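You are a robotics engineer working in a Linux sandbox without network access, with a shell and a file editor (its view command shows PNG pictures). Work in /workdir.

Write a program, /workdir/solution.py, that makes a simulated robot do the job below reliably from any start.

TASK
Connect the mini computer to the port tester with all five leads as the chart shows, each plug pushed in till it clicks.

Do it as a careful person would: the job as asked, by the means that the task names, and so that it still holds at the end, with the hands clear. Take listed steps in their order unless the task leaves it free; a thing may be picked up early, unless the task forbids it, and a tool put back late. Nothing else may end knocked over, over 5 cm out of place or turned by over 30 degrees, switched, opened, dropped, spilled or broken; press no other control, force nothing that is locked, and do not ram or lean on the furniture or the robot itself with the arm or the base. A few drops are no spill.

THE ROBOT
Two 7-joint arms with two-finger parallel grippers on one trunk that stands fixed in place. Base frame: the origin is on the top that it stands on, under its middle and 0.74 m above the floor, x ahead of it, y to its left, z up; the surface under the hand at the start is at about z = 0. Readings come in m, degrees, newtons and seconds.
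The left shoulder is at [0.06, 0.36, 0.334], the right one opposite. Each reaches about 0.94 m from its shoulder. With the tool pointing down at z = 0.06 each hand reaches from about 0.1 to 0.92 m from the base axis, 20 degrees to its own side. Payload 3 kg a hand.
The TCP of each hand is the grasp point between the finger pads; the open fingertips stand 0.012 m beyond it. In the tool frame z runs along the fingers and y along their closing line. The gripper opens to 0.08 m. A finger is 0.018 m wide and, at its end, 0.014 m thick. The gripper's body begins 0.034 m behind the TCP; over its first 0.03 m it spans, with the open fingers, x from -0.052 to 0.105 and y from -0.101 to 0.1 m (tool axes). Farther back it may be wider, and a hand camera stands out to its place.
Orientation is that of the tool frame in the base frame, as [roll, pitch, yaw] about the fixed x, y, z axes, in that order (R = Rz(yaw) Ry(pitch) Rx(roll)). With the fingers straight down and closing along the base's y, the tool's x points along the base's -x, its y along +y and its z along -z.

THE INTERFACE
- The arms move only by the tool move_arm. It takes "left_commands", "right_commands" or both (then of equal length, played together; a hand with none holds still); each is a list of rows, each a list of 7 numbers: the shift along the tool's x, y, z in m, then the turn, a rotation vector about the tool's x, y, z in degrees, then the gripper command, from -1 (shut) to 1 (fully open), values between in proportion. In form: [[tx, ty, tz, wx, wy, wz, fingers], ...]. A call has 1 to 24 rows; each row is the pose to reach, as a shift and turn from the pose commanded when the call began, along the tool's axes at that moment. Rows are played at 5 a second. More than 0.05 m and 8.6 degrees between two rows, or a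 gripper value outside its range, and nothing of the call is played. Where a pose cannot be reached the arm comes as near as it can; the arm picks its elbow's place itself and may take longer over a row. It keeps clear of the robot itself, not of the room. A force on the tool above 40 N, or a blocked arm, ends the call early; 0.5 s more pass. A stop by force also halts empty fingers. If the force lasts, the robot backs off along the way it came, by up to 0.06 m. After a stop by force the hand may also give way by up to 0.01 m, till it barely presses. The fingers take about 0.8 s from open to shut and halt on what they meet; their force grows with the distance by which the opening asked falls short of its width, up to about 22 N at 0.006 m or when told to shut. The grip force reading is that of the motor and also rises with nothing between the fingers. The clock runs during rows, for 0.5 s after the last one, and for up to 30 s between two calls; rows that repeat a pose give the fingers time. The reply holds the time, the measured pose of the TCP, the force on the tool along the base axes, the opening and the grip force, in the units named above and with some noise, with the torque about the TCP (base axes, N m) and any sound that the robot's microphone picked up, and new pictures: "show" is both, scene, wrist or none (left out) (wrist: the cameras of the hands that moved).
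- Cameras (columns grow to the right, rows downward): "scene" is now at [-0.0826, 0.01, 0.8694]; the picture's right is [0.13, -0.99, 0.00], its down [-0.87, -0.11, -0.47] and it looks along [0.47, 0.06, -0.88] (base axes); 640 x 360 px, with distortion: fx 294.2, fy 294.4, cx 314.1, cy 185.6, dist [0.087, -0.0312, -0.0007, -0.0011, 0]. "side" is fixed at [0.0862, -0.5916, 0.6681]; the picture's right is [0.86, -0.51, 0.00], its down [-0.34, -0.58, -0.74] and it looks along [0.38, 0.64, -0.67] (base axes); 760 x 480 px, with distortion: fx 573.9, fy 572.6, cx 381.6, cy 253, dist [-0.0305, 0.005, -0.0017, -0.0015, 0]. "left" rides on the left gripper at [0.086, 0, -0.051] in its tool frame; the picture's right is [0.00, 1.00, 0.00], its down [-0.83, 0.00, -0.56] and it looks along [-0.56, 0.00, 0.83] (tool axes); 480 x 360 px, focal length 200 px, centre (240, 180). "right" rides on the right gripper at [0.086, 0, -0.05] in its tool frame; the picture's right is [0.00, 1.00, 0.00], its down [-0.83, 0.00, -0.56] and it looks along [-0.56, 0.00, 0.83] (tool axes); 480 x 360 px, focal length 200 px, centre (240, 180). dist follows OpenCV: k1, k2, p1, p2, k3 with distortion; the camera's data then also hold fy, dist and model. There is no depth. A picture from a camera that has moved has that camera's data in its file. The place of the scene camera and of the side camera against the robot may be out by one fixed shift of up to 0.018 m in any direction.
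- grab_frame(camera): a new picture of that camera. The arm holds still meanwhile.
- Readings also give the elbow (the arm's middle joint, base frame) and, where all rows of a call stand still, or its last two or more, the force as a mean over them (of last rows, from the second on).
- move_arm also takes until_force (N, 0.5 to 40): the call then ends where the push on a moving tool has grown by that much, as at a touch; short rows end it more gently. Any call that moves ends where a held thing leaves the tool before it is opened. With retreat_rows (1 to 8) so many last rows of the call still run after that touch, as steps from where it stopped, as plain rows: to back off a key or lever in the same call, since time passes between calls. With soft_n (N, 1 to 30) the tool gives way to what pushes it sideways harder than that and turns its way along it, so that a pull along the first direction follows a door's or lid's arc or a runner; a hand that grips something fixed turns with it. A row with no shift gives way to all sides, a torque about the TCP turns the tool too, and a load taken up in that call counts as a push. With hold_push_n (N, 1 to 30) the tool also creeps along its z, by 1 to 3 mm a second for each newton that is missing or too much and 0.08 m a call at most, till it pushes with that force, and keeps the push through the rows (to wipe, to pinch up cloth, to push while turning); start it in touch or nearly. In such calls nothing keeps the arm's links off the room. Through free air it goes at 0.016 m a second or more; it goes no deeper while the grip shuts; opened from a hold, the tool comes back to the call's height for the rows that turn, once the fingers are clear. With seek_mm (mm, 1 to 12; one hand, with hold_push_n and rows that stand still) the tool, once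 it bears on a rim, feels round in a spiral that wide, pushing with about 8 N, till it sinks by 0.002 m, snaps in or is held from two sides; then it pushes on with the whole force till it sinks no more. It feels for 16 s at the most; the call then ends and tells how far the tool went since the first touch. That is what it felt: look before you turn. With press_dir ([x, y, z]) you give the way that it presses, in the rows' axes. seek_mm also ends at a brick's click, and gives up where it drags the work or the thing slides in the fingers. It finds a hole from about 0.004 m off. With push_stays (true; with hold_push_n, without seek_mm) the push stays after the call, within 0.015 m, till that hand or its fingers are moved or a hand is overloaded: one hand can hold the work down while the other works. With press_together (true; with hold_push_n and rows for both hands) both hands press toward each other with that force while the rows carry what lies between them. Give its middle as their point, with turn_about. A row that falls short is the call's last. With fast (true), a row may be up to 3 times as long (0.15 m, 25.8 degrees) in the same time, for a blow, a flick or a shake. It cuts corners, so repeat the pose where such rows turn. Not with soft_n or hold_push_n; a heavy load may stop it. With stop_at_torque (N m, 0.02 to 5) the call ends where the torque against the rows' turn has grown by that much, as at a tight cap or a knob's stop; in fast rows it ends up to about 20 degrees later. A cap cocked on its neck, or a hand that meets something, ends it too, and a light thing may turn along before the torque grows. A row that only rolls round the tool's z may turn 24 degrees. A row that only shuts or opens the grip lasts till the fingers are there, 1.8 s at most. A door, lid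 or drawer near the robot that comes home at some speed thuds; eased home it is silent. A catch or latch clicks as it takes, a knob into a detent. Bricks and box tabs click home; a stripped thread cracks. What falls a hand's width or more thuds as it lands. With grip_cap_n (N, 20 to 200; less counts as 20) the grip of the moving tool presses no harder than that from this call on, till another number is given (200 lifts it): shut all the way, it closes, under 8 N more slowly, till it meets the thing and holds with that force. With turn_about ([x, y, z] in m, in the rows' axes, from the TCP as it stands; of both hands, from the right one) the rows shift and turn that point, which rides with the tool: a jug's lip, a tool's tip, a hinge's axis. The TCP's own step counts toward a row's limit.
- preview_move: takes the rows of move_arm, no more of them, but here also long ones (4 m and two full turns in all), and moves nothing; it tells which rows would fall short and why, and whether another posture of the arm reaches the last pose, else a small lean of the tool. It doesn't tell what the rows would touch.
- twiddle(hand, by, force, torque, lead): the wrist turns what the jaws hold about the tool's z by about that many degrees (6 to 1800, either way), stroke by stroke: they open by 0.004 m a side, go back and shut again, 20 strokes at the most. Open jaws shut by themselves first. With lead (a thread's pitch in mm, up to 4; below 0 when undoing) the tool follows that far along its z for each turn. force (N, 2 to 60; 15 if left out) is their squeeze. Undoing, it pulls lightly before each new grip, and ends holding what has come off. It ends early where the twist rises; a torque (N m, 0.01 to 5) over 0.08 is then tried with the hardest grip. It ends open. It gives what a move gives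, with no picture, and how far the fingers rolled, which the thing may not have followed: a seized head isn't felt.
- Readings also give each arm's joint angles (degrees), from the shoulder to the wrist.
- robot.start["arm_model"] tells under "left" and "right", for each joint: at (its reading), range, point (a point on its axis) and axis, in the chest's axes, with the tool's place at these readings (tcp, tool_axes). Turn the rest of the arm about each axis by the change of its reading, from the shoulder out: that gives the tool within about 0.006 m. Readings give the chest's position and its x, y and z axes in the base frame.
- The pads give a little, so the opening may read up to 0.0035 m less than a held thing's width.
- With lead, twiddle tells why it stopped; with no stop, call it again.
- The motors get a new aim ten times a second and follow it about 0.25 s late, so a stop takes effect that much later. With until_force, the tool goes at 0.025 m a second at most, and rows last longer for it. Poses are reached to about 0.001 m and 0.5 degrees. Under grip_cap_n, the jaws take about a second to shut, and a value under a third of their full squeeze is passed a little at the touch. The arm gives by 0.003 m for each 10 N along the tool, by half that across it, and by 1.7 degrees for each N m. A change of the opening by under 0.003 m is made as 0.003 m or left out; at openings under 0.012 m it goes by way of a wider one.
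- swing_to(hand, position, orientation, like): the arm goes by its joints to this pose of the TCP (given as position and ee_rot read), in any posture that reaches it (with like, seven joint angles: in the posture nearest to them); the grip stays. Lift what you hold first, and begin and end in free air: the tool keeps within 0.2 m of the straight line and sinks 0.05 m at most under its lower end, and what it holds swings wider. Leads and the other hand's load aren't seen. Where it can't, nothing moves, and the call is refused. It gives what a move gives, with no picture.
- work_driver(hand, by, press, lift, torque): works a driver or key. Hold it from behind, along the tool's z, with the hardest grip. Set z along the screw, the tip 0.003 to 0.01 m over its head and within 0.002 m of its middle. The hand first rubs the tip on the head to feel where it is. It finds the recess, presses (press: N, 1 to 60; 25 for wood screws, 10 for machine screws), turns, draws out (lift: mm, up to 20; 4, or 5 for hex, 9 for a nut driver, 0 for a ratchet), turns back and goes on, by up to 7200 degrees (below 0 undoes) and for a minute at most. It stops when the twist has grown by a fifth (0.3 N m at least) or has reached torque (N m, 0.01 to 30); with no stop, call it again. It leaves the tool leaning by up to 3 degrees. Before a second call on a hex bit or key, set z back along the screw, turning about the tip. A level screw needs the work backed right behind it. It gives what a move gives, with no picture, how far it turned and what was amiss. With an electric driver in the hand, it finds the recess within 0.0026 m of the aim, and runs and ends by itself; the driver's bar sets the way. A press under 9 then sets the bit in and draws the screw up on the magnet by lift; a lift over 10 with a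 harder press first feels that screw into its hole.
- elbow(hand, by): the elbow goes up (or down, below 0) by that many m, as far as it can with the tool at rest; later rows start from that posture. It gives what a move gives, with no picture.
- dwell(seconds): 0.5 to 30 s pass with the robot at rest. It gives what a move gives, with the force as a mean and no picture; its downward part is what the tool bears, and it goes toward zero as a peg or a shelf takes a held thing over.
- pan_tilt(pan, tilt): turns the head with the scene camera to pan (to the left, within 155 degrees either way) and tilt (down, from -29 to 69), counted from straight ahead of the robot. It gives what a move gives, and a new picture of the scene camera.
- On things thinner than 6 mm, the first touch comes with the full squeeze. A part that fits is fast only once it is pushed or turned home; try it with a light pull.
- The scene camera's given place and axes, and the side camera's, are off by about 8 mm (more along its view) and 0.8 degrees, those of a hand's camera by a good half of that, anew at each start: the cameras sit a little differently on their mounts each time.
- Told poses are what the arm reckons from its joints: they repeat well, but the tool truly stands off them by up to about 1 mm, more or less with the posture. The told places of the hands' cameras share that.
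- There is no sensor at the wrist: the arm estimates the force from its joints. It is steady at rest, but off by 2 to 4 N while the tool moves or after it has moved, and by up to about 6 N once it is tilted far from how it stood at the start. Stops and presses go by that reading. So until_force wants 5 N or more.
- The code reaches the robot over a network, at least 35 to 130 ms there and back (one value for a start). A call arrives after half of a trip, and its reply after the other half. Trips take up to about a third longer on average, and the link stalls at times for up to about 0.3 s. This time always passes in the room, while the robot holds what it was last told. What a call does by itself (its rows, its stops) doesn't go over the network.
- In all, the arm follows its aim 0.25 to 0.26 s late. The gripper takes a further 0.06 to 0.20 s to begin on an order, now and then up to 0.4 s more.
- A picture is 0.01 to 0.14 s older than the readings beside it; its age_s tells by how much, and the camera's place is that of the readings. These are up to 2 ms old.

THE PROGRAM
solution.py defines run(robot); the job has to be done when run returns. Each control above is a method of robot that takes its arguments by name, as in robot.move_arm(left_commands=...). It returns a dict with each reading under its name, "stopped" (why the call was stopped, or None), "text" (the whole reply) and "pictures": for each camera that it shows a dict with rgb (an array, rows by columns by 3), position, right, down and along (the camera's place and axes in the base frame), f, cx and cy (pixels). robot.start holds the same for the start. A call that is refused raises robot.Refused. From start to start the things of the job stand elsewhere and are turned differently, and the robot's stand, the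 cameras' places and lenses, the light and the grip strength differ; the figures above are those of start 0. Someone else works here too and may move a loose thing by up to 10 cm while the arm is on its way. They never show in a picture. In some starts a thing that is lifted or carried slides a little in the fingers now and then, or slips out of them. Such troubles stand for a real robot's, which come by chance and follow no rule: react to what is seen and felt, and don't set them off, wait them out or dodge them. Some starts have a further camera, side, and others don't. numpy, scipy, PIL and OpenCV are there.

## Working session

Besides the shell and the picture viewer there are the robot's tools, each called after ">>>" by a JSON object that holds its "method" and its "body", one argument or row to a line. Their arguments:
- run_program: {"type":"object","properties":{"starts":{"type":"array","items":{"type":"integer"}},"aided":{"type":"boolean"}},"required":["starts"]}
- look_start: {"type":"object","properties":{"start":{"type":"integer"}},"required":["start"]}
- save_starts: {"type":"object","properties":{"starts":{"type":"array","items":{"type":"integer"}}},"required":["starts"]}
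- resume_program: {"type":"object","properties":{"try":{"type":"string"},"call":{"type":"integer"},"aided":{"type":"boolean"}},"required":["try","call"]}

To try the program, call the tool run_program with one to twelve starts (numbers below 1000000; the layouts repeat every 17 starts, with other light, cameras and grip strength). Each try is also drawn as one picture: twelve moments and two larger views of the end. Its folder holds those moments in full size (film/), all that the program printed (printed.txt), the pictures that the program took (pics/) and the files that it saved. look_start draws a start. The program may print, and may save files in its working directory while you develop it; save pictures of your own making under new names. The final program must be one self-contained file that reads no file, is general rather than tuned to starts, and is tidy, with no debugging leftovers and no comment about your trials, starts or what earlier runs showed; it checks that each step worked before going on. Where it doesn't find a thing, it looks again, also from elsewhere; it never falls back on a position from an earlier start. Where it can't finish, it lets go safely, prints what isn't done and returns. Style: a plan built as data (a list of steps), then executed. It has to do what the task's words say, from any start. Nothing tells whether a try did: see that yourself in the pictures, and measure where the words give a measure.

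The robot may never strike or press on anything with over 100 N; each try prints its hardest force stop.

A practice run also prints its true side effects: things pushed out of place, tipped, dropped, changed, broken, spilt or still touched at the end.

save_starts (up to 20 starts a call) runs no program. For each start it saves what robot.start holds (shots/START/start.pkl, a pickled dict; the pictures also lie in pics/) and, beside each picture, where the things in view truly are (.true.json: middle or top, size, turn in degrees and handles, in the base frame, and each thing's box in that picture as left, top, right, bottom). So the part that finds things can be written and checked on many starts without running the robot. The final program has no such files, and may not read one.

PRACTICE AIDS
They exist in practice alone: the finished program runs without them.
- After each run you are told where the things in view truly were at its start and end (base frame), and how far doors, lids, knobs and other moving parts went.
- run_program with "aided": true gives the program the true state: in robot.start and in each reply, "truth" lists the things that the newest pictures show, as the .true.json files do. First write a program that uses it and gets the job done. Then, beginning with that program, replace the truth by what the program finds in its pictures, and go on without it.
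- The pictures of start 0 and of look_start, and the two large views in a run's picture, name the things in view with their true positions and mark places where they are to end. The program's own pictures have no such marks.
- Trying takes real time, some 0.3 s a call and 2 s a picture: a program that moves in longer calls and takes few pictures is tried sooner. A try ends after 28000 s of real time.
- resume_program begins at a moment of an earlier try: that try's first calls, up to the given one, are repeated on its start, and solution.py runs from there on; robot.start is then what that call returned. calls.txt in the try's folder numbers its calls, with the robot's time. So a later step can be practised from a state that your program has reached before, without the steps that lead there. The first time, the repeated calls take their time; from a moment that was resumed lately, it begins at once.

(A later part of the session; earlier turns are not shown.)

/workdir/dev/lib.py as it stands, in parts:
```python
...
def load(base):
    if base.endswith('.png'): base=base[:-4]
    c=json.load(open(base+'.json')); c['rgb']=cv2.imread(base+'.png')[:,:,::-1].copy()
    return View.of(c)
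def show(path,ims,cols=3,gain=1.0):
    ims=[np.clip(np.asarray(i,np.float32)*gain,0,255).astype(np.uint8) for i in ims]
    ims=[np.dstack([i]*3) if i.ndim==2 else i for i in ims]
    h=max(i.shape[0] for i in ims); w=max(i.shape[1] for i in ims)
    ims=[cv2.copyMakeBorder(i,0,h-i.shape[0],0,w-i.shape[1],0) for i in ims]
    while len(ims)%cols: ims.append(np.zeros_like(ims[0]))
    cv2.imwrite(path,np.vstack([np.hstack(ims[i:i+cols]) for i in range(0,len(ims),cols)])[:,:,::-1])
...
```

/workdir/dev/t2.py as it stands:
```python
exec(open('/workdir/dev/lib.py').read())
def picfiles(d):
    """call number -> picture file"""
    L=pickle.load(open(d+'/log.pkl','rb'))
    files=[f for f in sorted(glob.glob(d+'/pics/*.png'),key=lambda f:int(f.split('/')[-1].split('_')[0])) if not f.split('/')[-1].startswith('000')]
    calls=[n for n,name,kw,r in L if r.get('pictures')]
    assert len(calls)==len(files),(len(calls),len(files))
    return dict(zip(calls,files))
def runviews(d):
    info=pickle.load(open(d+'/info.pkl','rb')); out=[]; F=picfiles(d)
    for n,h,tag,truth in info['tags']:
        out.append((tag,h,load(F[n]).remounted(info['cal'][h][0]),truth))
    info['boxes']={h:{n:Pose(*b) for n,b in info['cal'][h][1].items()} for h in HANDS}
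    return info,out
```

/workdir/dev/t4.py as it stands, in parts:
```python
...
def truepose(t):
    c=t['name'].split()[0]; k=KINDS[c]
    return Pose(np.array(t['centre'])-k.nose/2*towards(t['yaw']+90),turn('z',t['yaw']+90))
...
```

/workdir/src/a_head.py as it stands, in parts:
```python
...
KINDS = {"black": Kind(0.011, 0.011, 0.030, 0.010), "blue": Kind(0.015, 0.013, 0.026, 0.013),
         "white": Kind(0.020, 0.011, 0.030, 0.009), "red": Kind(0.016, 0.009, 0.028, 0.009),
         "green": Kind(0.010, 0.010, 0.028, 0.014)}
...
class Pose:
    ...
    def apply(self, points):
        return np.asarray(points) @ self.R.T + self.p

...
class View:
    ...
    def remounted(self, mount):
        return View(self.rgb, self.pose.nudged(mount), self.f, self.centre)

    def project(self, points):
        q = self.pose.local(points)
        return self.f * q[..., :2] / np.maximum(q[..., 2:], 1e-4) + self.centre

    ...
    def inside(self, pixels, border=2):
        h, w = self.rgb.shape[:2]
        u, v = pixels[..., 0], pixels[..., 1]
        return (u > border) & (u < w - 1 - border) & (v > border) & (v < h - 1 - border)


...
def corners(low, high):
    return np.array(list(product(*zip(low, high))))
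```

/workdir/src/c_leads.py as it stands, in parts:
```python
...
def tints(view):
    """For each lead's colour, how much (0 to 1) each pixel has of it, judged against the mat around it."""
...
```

View /workdir/v/a.png

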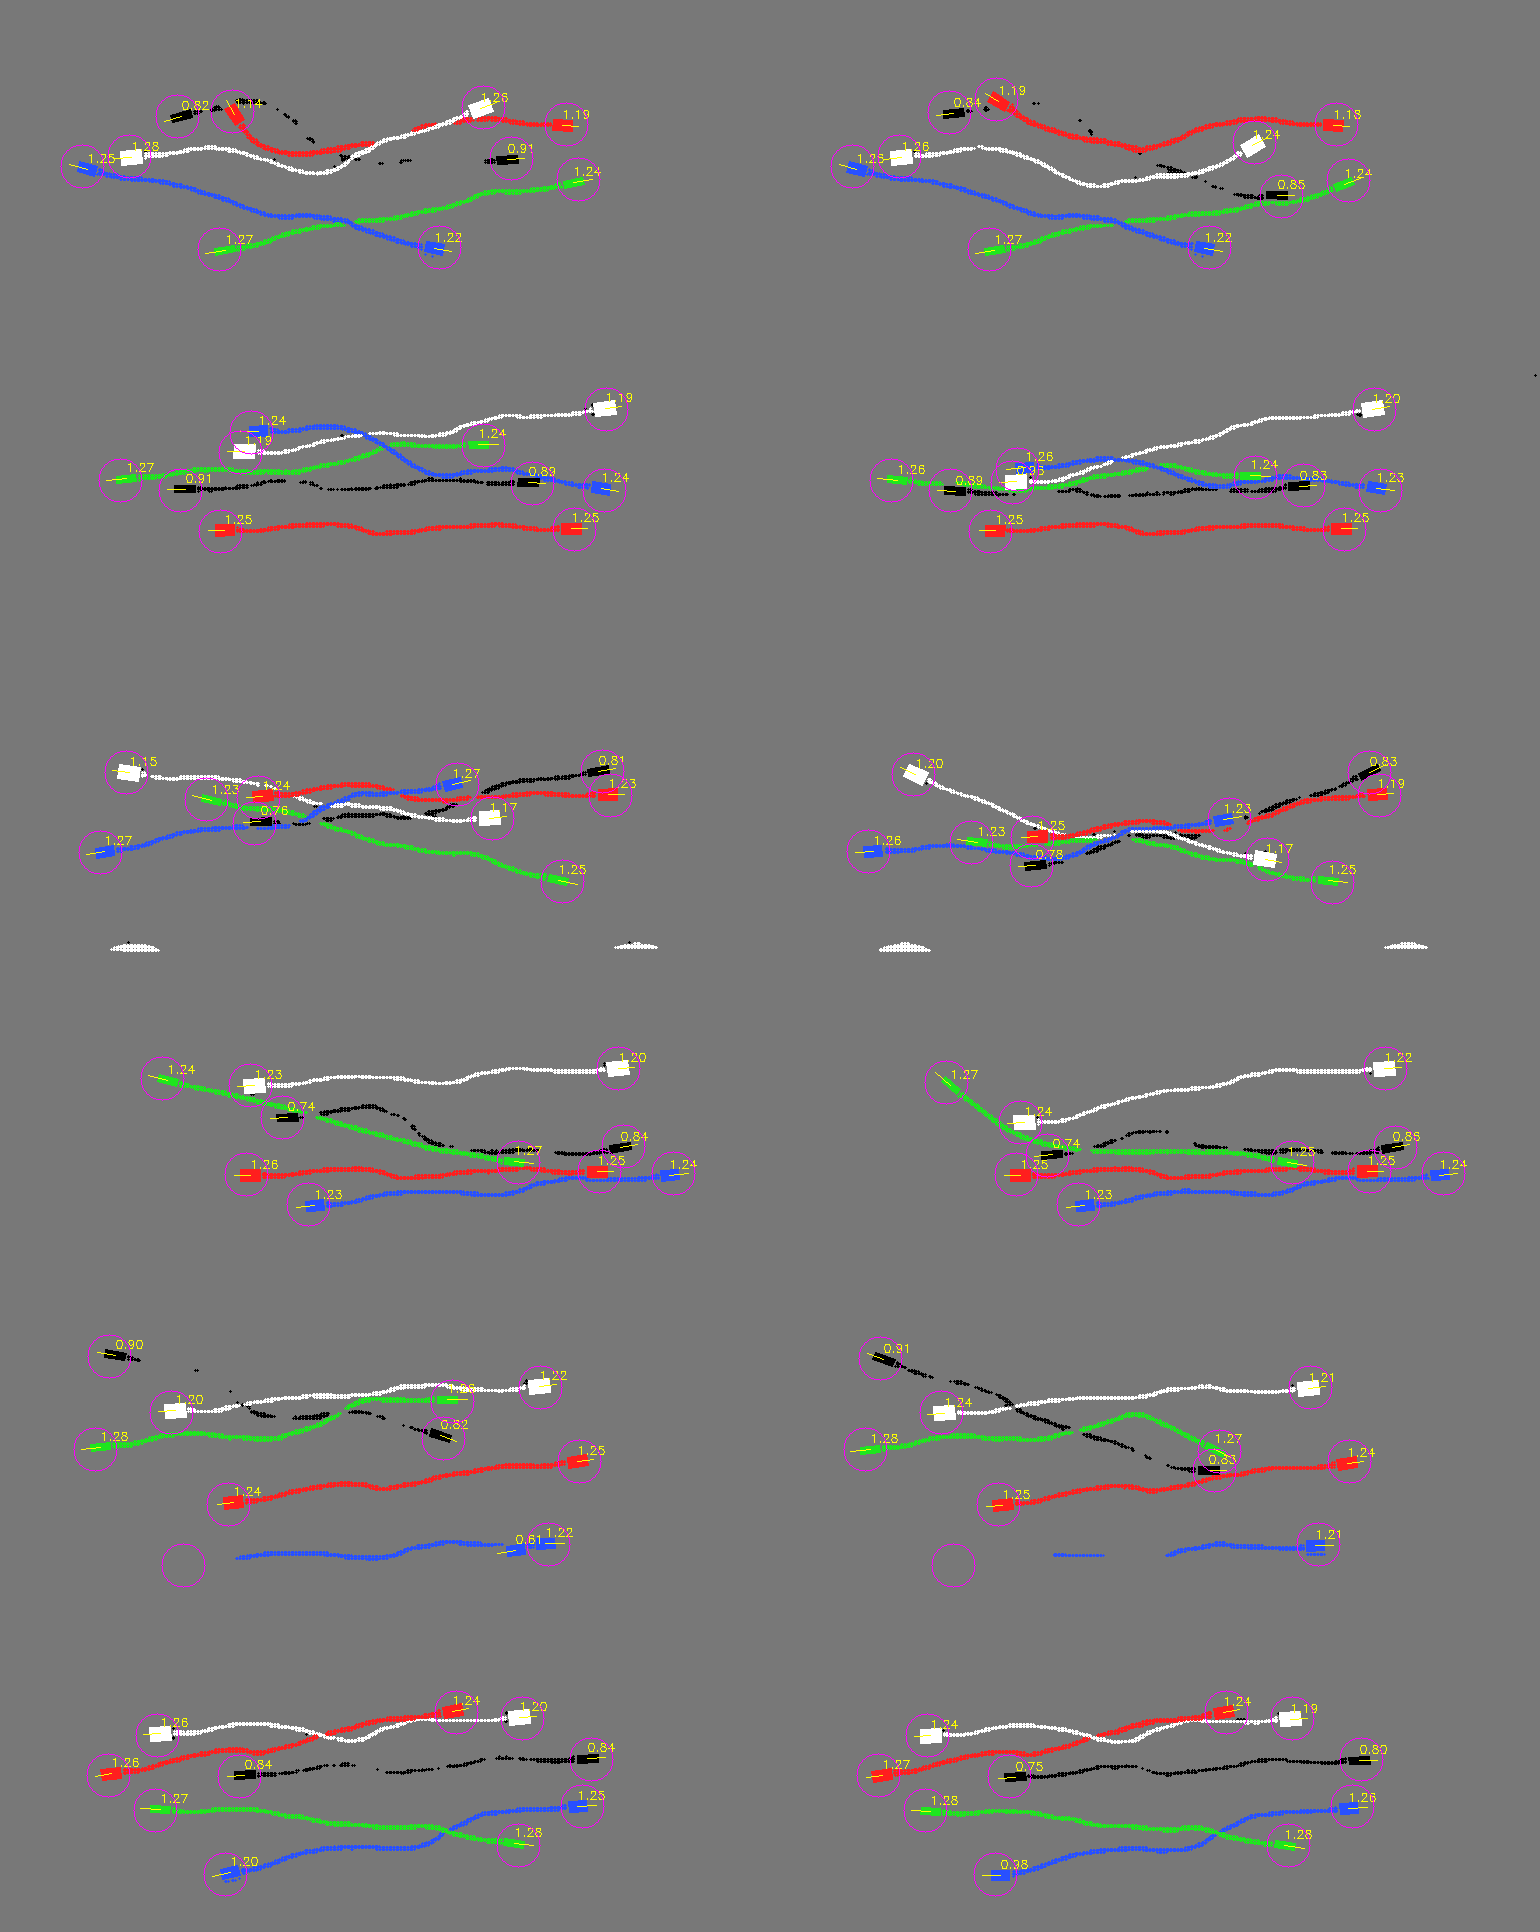

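```bash
cd /workdir; cat > dev/t6.py <<'E'
exec(open('/workdir/dev/t4.py').read().split("if __name__")[0])
ims=[]
def tile(v,T,c,t,half=45):
    q=v.project(truepose(t).p); k=KINDS[c]; hf=np.array([k.body,k.width,k.height])/2
    M=np.array([[3,0,-(q[0]-half)*3+1],[0,3,-(q[1]-half)*3+1]])
    out=[]
    for im in (v.rgb*1.5,np.dstack([T[c]*255]*3)):
        w=np.ascontiguousarray(cv2.warpAffine(im.astype(np.float32),M,(half*6,half*6),flags=cv2.INTER_NEAREST))
        hull=cv2.convexHull((v.project(truepose(t).apply(corners(-hf,hf)))@M[:,:2].T+M[:,2]).astype(np.int32))
        cv2.polylines(w,[hull],True,(255,0,255),1); out.append(w)
    return np.hstack(out)
if __name__=='__main__':
  for d in ('runs/005_start0','runs/005_start8','runs/005_start14'):
    info=pickle.load(open('/workdir/'+d+'/info.pkl','rb'))
    files=[f for f in sorted(glob.glob('/workdir/'+d+'/pics/*.png')) if not f.split('/')[-1].startswith('000') and 'scene' not in f]
    for f,(n,h,tag) in zip(files,info['tags']):
        if tag!='hover' or (h=='right' and '14' in d): continue
        m,p,R=info['cal'][h]; v=load(f).remounted(m); T=tints(v)
        t=min([t for t in info['truth'] if 'plug' in t['name']],key=lambda t:np.linalg.norm(v.project(t['centre'])-[240,150]))
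        ims.append(tile(v,T,t['name'].split()[0],t))
  for s in (17,31,29):
    info,vs=runviews('/workdir/runs/006_start%d'%s)
    for tag,h,v,truth in [x for x in vs if x[0]=='survey'][1:3]:
        T=tints(v)
        for t in truth:
            if t['name']=='black plug' and v.inside(v.project(t['centre']),30): ims.append(tile(v,T,'black',t)); break
  show('/workdir/v/a.png',ims,3)
E
python3 dev/t6.py
```

```text
(no output)
```

View /workdir/v/a.png

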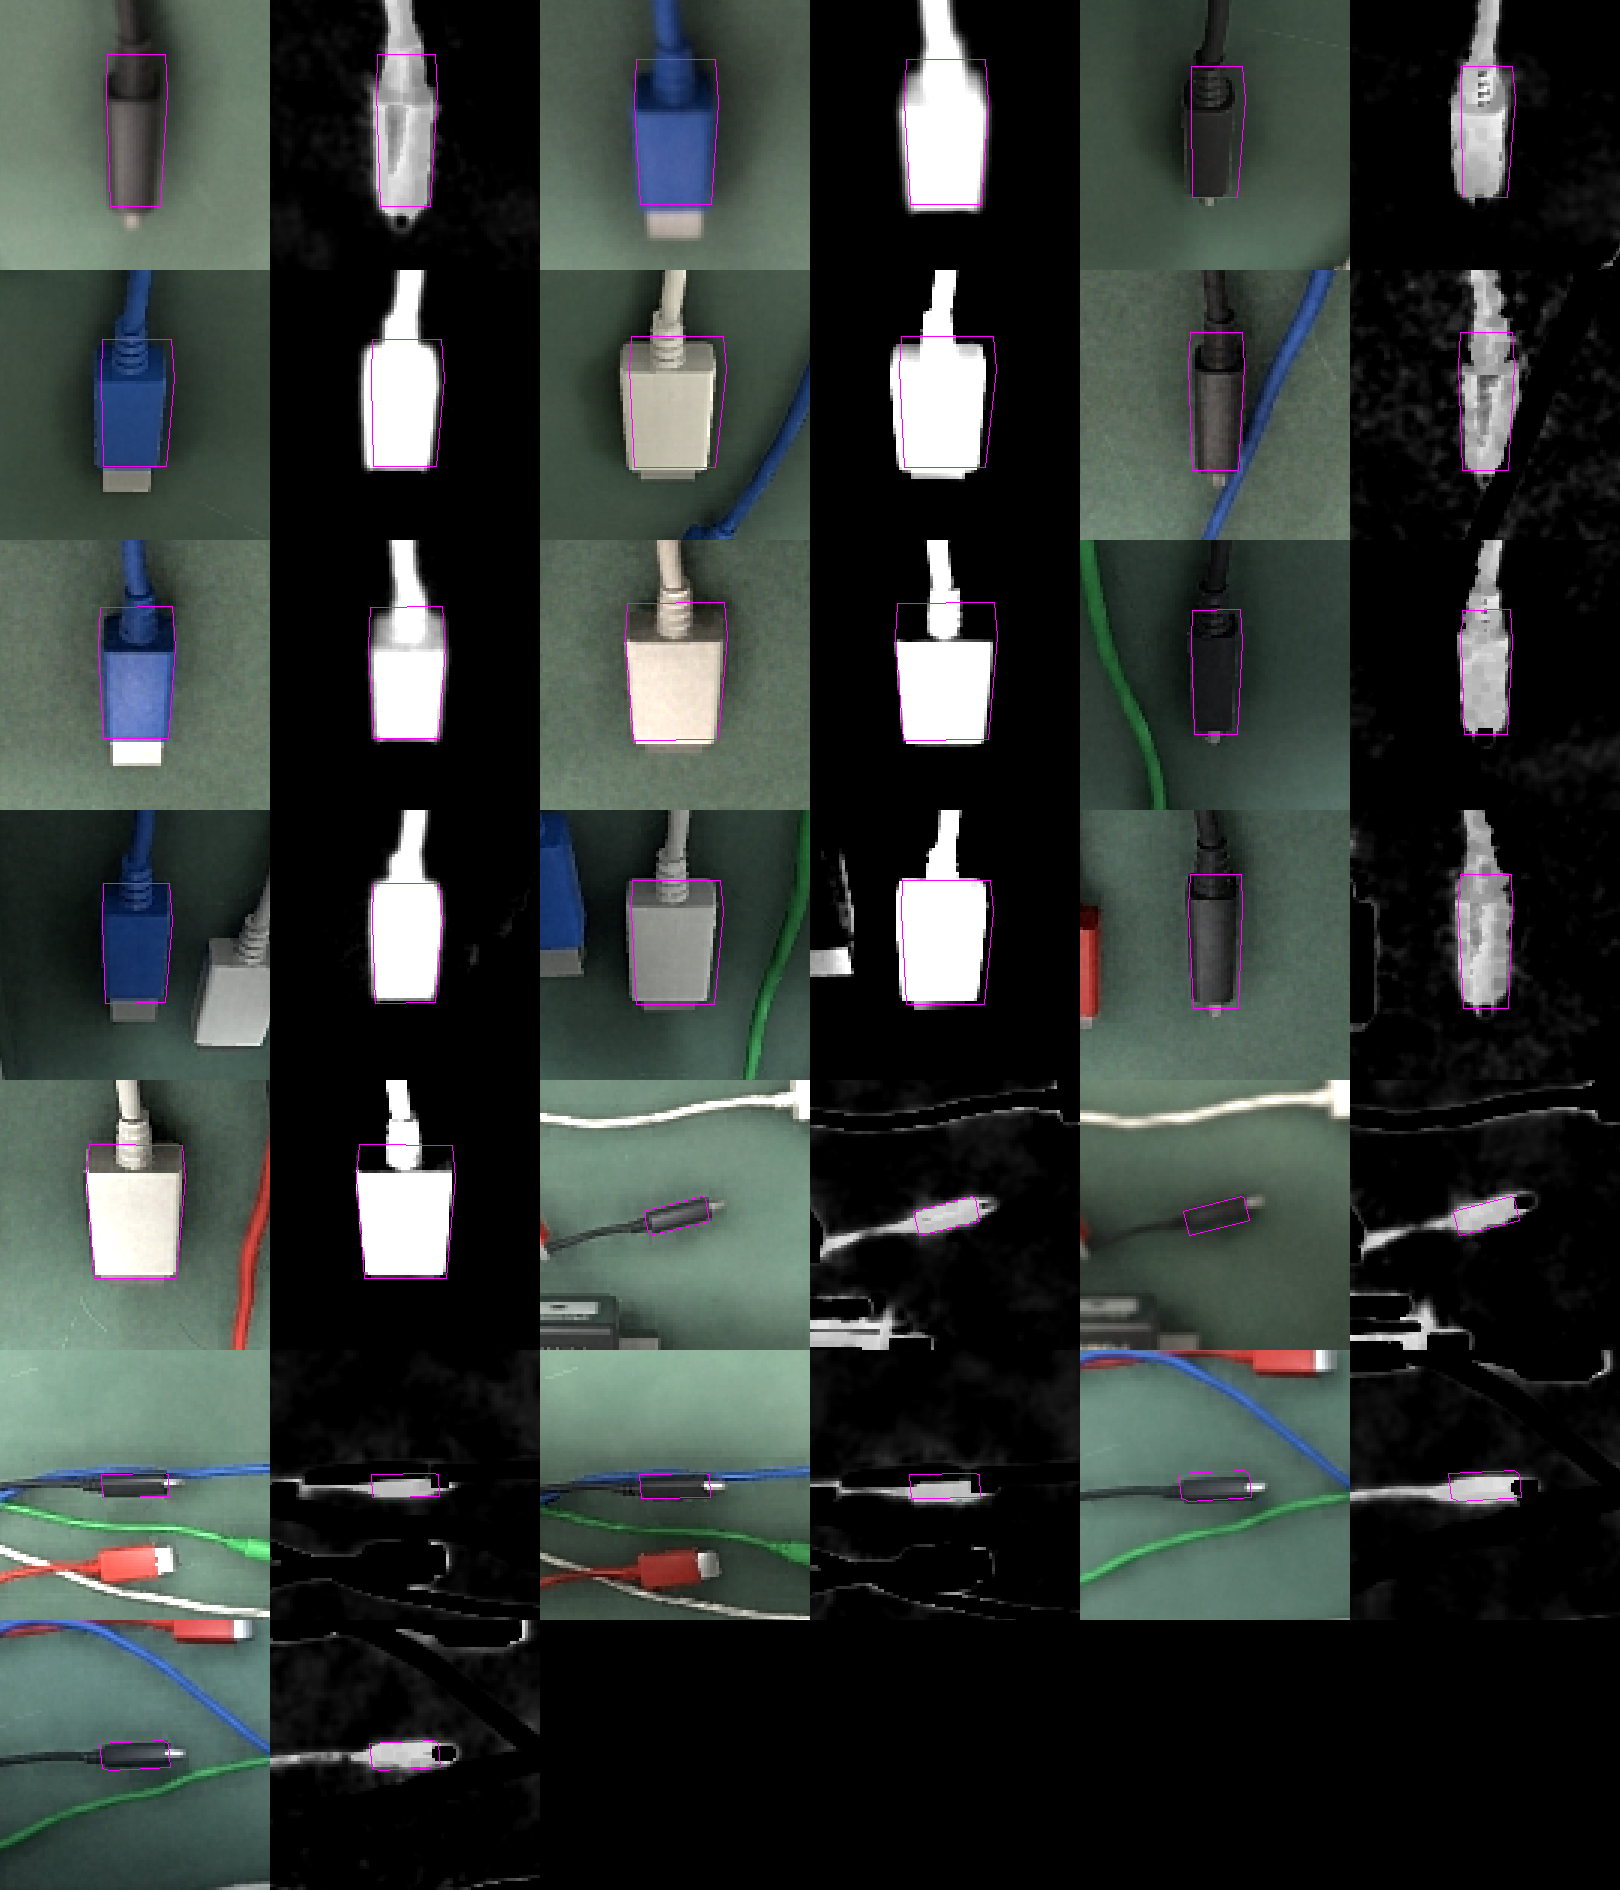

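```bash
cd /workdir; ls; ls src dev runs; wc -l src/*.py dev/*.py
```

```text
dev
pics
runs
shots
solution.py
src
start0
v
dev:
ba0.py
base.py
cal0.pkl
crop.py
lib.py
mos.py
t1.py
t2.py
t3.py
t4.py
t5.py
t6.py
util.py
watch.py
x_hook.py
x_slide.py

runs:
002_start0
003_start0
004_start0
005_start0
005_start14
005_start8
006_start17
006_start19
006_start20
006_start23
006_start24
006_start25
006_start29
006_start31
007_start34
007_start36
007_start41
007_start42
007_start48

src:
a_head.py
b_panel.py
c_leads.py
e_arm.py
  153 src/a_head.py
   93 src/b_panel.py
  159 src/c_leads.py
  108 src/e_arm.py
   87 dev/ba0.py
   39 dev/base.py
    5 dev/crop.py
   14 dev/lib.py
   12 dev/mos.py
   13 dev/t1.py
   14 dev/t2.py
   28 dev/t3.py
   39 dev/t4.py
   11 dev/t5.py
   27 dev/t6.py
   18 dev/util.py
   24 dev/watch.py
   65 dev/x_hook.py
   55 dev/x_slide.py
  964 total
```

```bash
cd /workdir; cat src/a_head.py src/b_panel.py
```

```text
"""Connect the mini computer to the port tester with the five leads.

Each hand camera is first calibrated on the ten sockets.  The mat is then surveyed from
above, a short plan (a list of steps) is made for the plug that lies best, and the plan is
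executed with a check after every step.  This repeats until all ten plugs have clicked in.
"""
from collections import namedtuple
from dataclasses import dataclass, field
from itertools import product

import cv2
import numpy as np
from scipy import ndimage
from scipy.optimize import least_squares
from scipy.spatial.transform import Rotation

# ---------------------------------------------------------------- the things of the job

HANDS = ("left", "right")
SIDE = {"left": 1, "right": -1}
OTHER = {"left": "right", "right": "left"}

CHART = {"black": "POWER", "blue": "NETWORK", "white": "SCREEN", "red": "USB", "green": "SOUND"}
HOLE_SIZE = {"POWER": (0.0066, None), "NETWORK": (0.0132, 0.0094), "SCREEN": (0.0152, 0.0059),
             "USB": (0.0135, 0.0059), "SOUND": (0.0046, None)}

Kind = namedtuple("Kind", "width height body nose")
KINDS = {"black": Kind(0.011, 0.011, 0.030, 0.010), "blue": Kind(0.015, 0.013, 0.026, 0.013),
         "white": Kind(0.020, 0.011, 0.030, 0.009), "red": Kind(0.016, 0.009, 0.028, 0.009),
         "green": Kind(0.010, 0.010, 0.028, 0.014)}

# A box's frame: origin on the mat under the middle of its front, x into the box, y to the left.
BOXES = {"computer": dict(y=0.112, height=0.056, ports=("POWER", "NETWORK", "SCREEN", "USB", "SOUND")),
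         "tester": dict(y=-0.112, height=0.078, ports=("SCREEN", "POWER", "SOUND", "NETWORK", "USB"))}
BOX_WIDTH, BOX_DEPTH = 0.2, 0.11
SOCKET_PITCH, SOCKET_HEIGHT = 0.036, 0.030
SOCKETS = {(name, port): np.array([0.0, (2 - i) * SOCKET_PITCH, SOCKET_HEIGHT])
           for name, box in BOXES.items() for i, port in enumerate(box["ports"])}

UP = np.array([0.0, 0.0, 1.0])


class Setback(Exception):
    """A step did not work; the hand lets go and the work is planned anew."""


# ---------------------------------------------------------------- geometry

def turn(axis, degrees):
    return Rotation.from_euler(axis, degrees, degrees=True).as_matrix()


def angle_between(a, b):
    return np.degrees(Rotation.from_matrix(a.T @ b).magnitude())


def wrap(degrees):
    return (degrees + 180.0) % 360.0 - 180.0


def towards(heading):
    return np.array([np.cos(np.radians(heading)), np.sin(np.radians(heading)), 0.0])


def tool_down(heading=0.0, lean=0.0, roll=0.0):
    """Tool axes with the fingers down and the camera facing `heading`; `lean` tips the fingers that way."""
    return turn("z", heading) @ turn("x", roll) @ turn("y", -lean) @ np.diag([-1.0, 1.0, -1.0])


@dataclass
class Pose:
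    p: np.ndarray
    R: np.ndarray

    def __post_init__(self):
        self.p = np.array(self.p, float)

    def __matmul__(self, other):
        return Pose(self.p + self.R @ other.p, self.R @ other.R)

    def inverse(self):
        return Pose(-self.R.T @ self.p, self.R.T)

    def apply(self, points):
        return np.asarray(points) @ self.R.T + self.p

    def local(self, points):
        return (np.asarray(points) - self.p) @ self.R

    def shifted(self, by):
        return Pose(self.p + by, self.R)

    def nudged(self, x):
        """This pose moved by a small shift x[:3] and turn x[3:6] in its own axes."""
        return self @ Pose(x[:3], Rotation.from_rotvec(x[3:6]).as_matrix())

    @property
    def heading(self):
        return np.degrees(np.arctan2(self.R[1, 0], self.R[0, 0]))


@dataclass
class View:
    """A picture of a hand camera with the camera's pose (x right, y down, z along the view)."""
    rgb: np.ndarray
    pose: Pose
    f: float
    centre: np.ndarray

    @classmethod
    def of(cls, picture):
        u, _, vt = np.linalg.svd(np.stack([picture["right"], picture["down"], picture["along"]], 1))
        return cls(np.asarray(picture["rgb"], np.float32), Pose(picture["position"], u @ vt),
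                   picture["f"], np.array([picture["cx"], picture["cy"]]) - 0.5)

    def remounted(self, mount):
        return View(self.rgb, self.pose.nudged(mount), self.f, self.centre)

    def project(self, points):
        q = self.pose.local(points)
        return self.f * q[..., :2] / np.maximum(q[..., 2:], 1e-4) + self.centre

    def on_level(self, pixels, z):
        """Where the rays through these pixels meet the height z."""
        q = (np.asarray(pixels, float) - self.centre) / self.f
        rays = np.concatenate([q, np.ones_like(q[..., :1])], -1) @ self.pose.R.T
        return self.pose.p + rays * ((z - self.pose.p[2]) / np.minimum(rays[..., 2:], -1e-4))

    def inside(self, pixels, border=2):
        h, w = self.rgb.shape[:2]
        u, v = pixels[..., 0], pixels[..., 1]
        return (u > border) & (u < w - 1 - border) & (v > border) & (v < h - 1 - border)


def sample(image, pixels):
    """The image's values at a two-dimensional array of pixel positions."""
    return cv2.remap(image, np.clip(pixels, -9, 9999).astype(np.float32), None, cv2.INTER_LINEAR,
                     borderMode=cv2.BORDER_REPLICATE)


def face_grid(ys, zs):
    y, z = np.meshgrid(ys, zs)
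    return np.stack([np.zeros_like(y), y, z], -1)



def level_grid(xs, ys, z=0.0):
    x, y = np.meshgrid(xs, ys, indexing="ij")
    return np.stack([x, y, np.full_like(x, z)], -1)


def corners(low, high):
    return np.array(list(product(*zip(low, high))))

# ---------------------------------------------------------------- finding the boxes and their sockets

def hole_shape(port, y, z):
    width, height = HOLE_SIZE[port]
    if height is None:
        return np.hypot(y, z) < width / 2
    return (abs(y) < width / 2) & (abs(z) < height / 2)


def face_pattern(points):
    """The brightness to expect on the front faces: dark case, beige case, pale strips, black holes."""
    y, z = points[..., 1], points[..., 2]
    pattern = np.full(y.shape, 0.3, np.float32)
    for name, box in BOXES.items():
        pattern[abs(y - box["y"]) < BOX_WIDTH / 2] = 0.1 if name == "computer" else 0.65
        pattern[(abs(y - box["y"]) < 0.09) & (abs(z - SOCKET_HEIGHT) < 0.0095)] = 0.8
    for (name, port), place in SOCKETS.items():
        pattern[hole_shape(port, y - BOXES[name]["y"] - place[1], z - place[2])] = 0.1
    return pattern


def search_boxes(view):
    """The boxes' frames that best explain a view of both their fronts, and how well (up to 1)."""
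    cell = 0.002
    half = BOXES["computer"]["y"] + BOX_WIDTH / 2
    fine = face_pattern(face_grid(np.arange(-half, half, cell / 4), np.arange(0.004, 0.048, cell / 4)))
    pattern = cv2.resize(cv2.GaussianBlur(fine, (0, 0), 3), None, fx=0.25, fy=0.25, interpolation=cv2.INTER_AREA)
    grey = np.sqrt(view.rgb.mean(2))
    ys, zs = np.arange(-0.5, 0.5, cell), np.arange(-0.01, 0.062, cell)
    grid = face_grid(ys, zs)

    def match(x, heading):
        frame = Pose([x, view.pose.p[1], 0.0], turn("z", heading))
        face = sample(grey, view.project(frame.apply(grid)))
        _, score, _, (col, row) = cv2.minMaxLoc(cv2.matchTemplate(face, pattern, cv2.TM_CCOEFF_NORMED))
        offset = [0.0, ys[col] + half - 0.375 * cell, zs[row] - 0.004 - 0.375 * cell]
        return score, x, heading, Pose(frame.apply(offset), frame.R)

    first = lambda found: found[0]
    start = view.pose.p[0]
    _, x, heading, _ = max((match(x, a) for x in np.arange(start + 0.08, start + 0.42, 0.008)
                            for a in range(-20, 21, 2)), key=first)
    score, _, _, frame = max((match(x + dx, heading + da) for dx in np.arange(-0.008, 0.0081, 0.002)
                              for da in np.arange(-1.5, 1.6, 0.5)), key=first)
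    return {name: Pose(frame.apply([0.0, box["y"], 0.0]), frame.R) for name, box in BOXES.items()}, score


def find_hole(view, grey, box, socket, reach):
    """The pixel of an empty socket's middle if it is seen within `reach` of where it should be."""
    cell = 0.0003
    place = SOCKETS[socket]
    ys, zs = np.arange(-44, 45) * cell, np.arange(-26, 27) * cell
    pad = int(reach / cell)
    grid = face_grid(np.arange(-44 - pad, 45 + pad) * cell, np.arange(-26 - pad, 27 + pad) * cell)
    pixels = view.project(box.apply(place + grid))
    if not view.inside(pixels[pad:-pad, pad:-pad]).all():
        return None
    pixel_size = view.pose.local(box.apply(place))[2] / view.f
    shape = hole_shape(socket[1], *np.meshgrid(ys, zs)).astype(np.float32)
    pattern = -cv2.GaussianBlur(shape, (0, 0), 0.9 * pixel_size / cell)
    scores = cv2.matchTemplate(sample(grey, pixels), pattern, cv2.TM_CCOEFF_NORMED)
    _, score, _, (col, row) = cv2.minMaxLoc(scores)
    if score < 0.8 or not (0 < col < 2 * pad and 0 < row < 2 * pad):
        return None
    peak = lambda a, b, c: 0.5 * (a - c) / min(a - 2 * b + c, -1e-9)
    dy = (col - pad + peak(*scores[row, col - 1:col + 2])) * cell
    dz = (row - pad + peak(*scores[row - 1:row + 2, col])) * cell
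    return view.project(box.apply(place + [0.0, dy, dz]))


def find_holes(view, boxes, reach, sockets=SOCKETS):
    grey = view.rgb.mean(2)
    found = {socket: find_hole(view, grey, boxes[socket[0]], socket, reach) for socket in sockets}
    return {socket: pixel for socket, pixel in found.items() if pixel is not None}


def calibrate(sightings, boxes, mount):
    """Fit the camera's place on its mount and the boxes' frames to (view, holes) pairs from one hand."""
    def frames(x):
        return {name: Pose([x[i], x[i + 1], x[6]], turn("z", np.degrees(x[i + 2]))) for name, i in zip(BOXES, (7, 10))}

    def misfit(x):
        now = frames(x)
        errors = [(view.remounted(x[:6]).project([now[s[0]].apply(SOCKETS[s]) for s in holes])
                   - list(holes.values())).ravel() for view, holes in sightings if holes]
        apart = now["computer"].local(now["tester"].p)[:2] - [0.0, BOXES["tester"]["y"] - BOXES["computer"]["y"]]
        slack = np.r_[x[:7] / [0.005, 0.005, 0.009, 0.01, 0.01, 0.01, 0.001], apart / 0.002, (x[9] - x[12]) / 0.01]
        return np.concatenate(errors + [0.3 * slack])

    guess = np.concatenate([mount, [0.0]] + [np.r_[box.p[:2], np.radians(box.heading)] for box in boxes.values()])
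    fit = least_squares(misfit, guess, loss="soft_l1", f_scale=0.4, x_scale=0.001)
    return frames(fit.x), fit.x[:6], np.median(abs(fit.fun))
```

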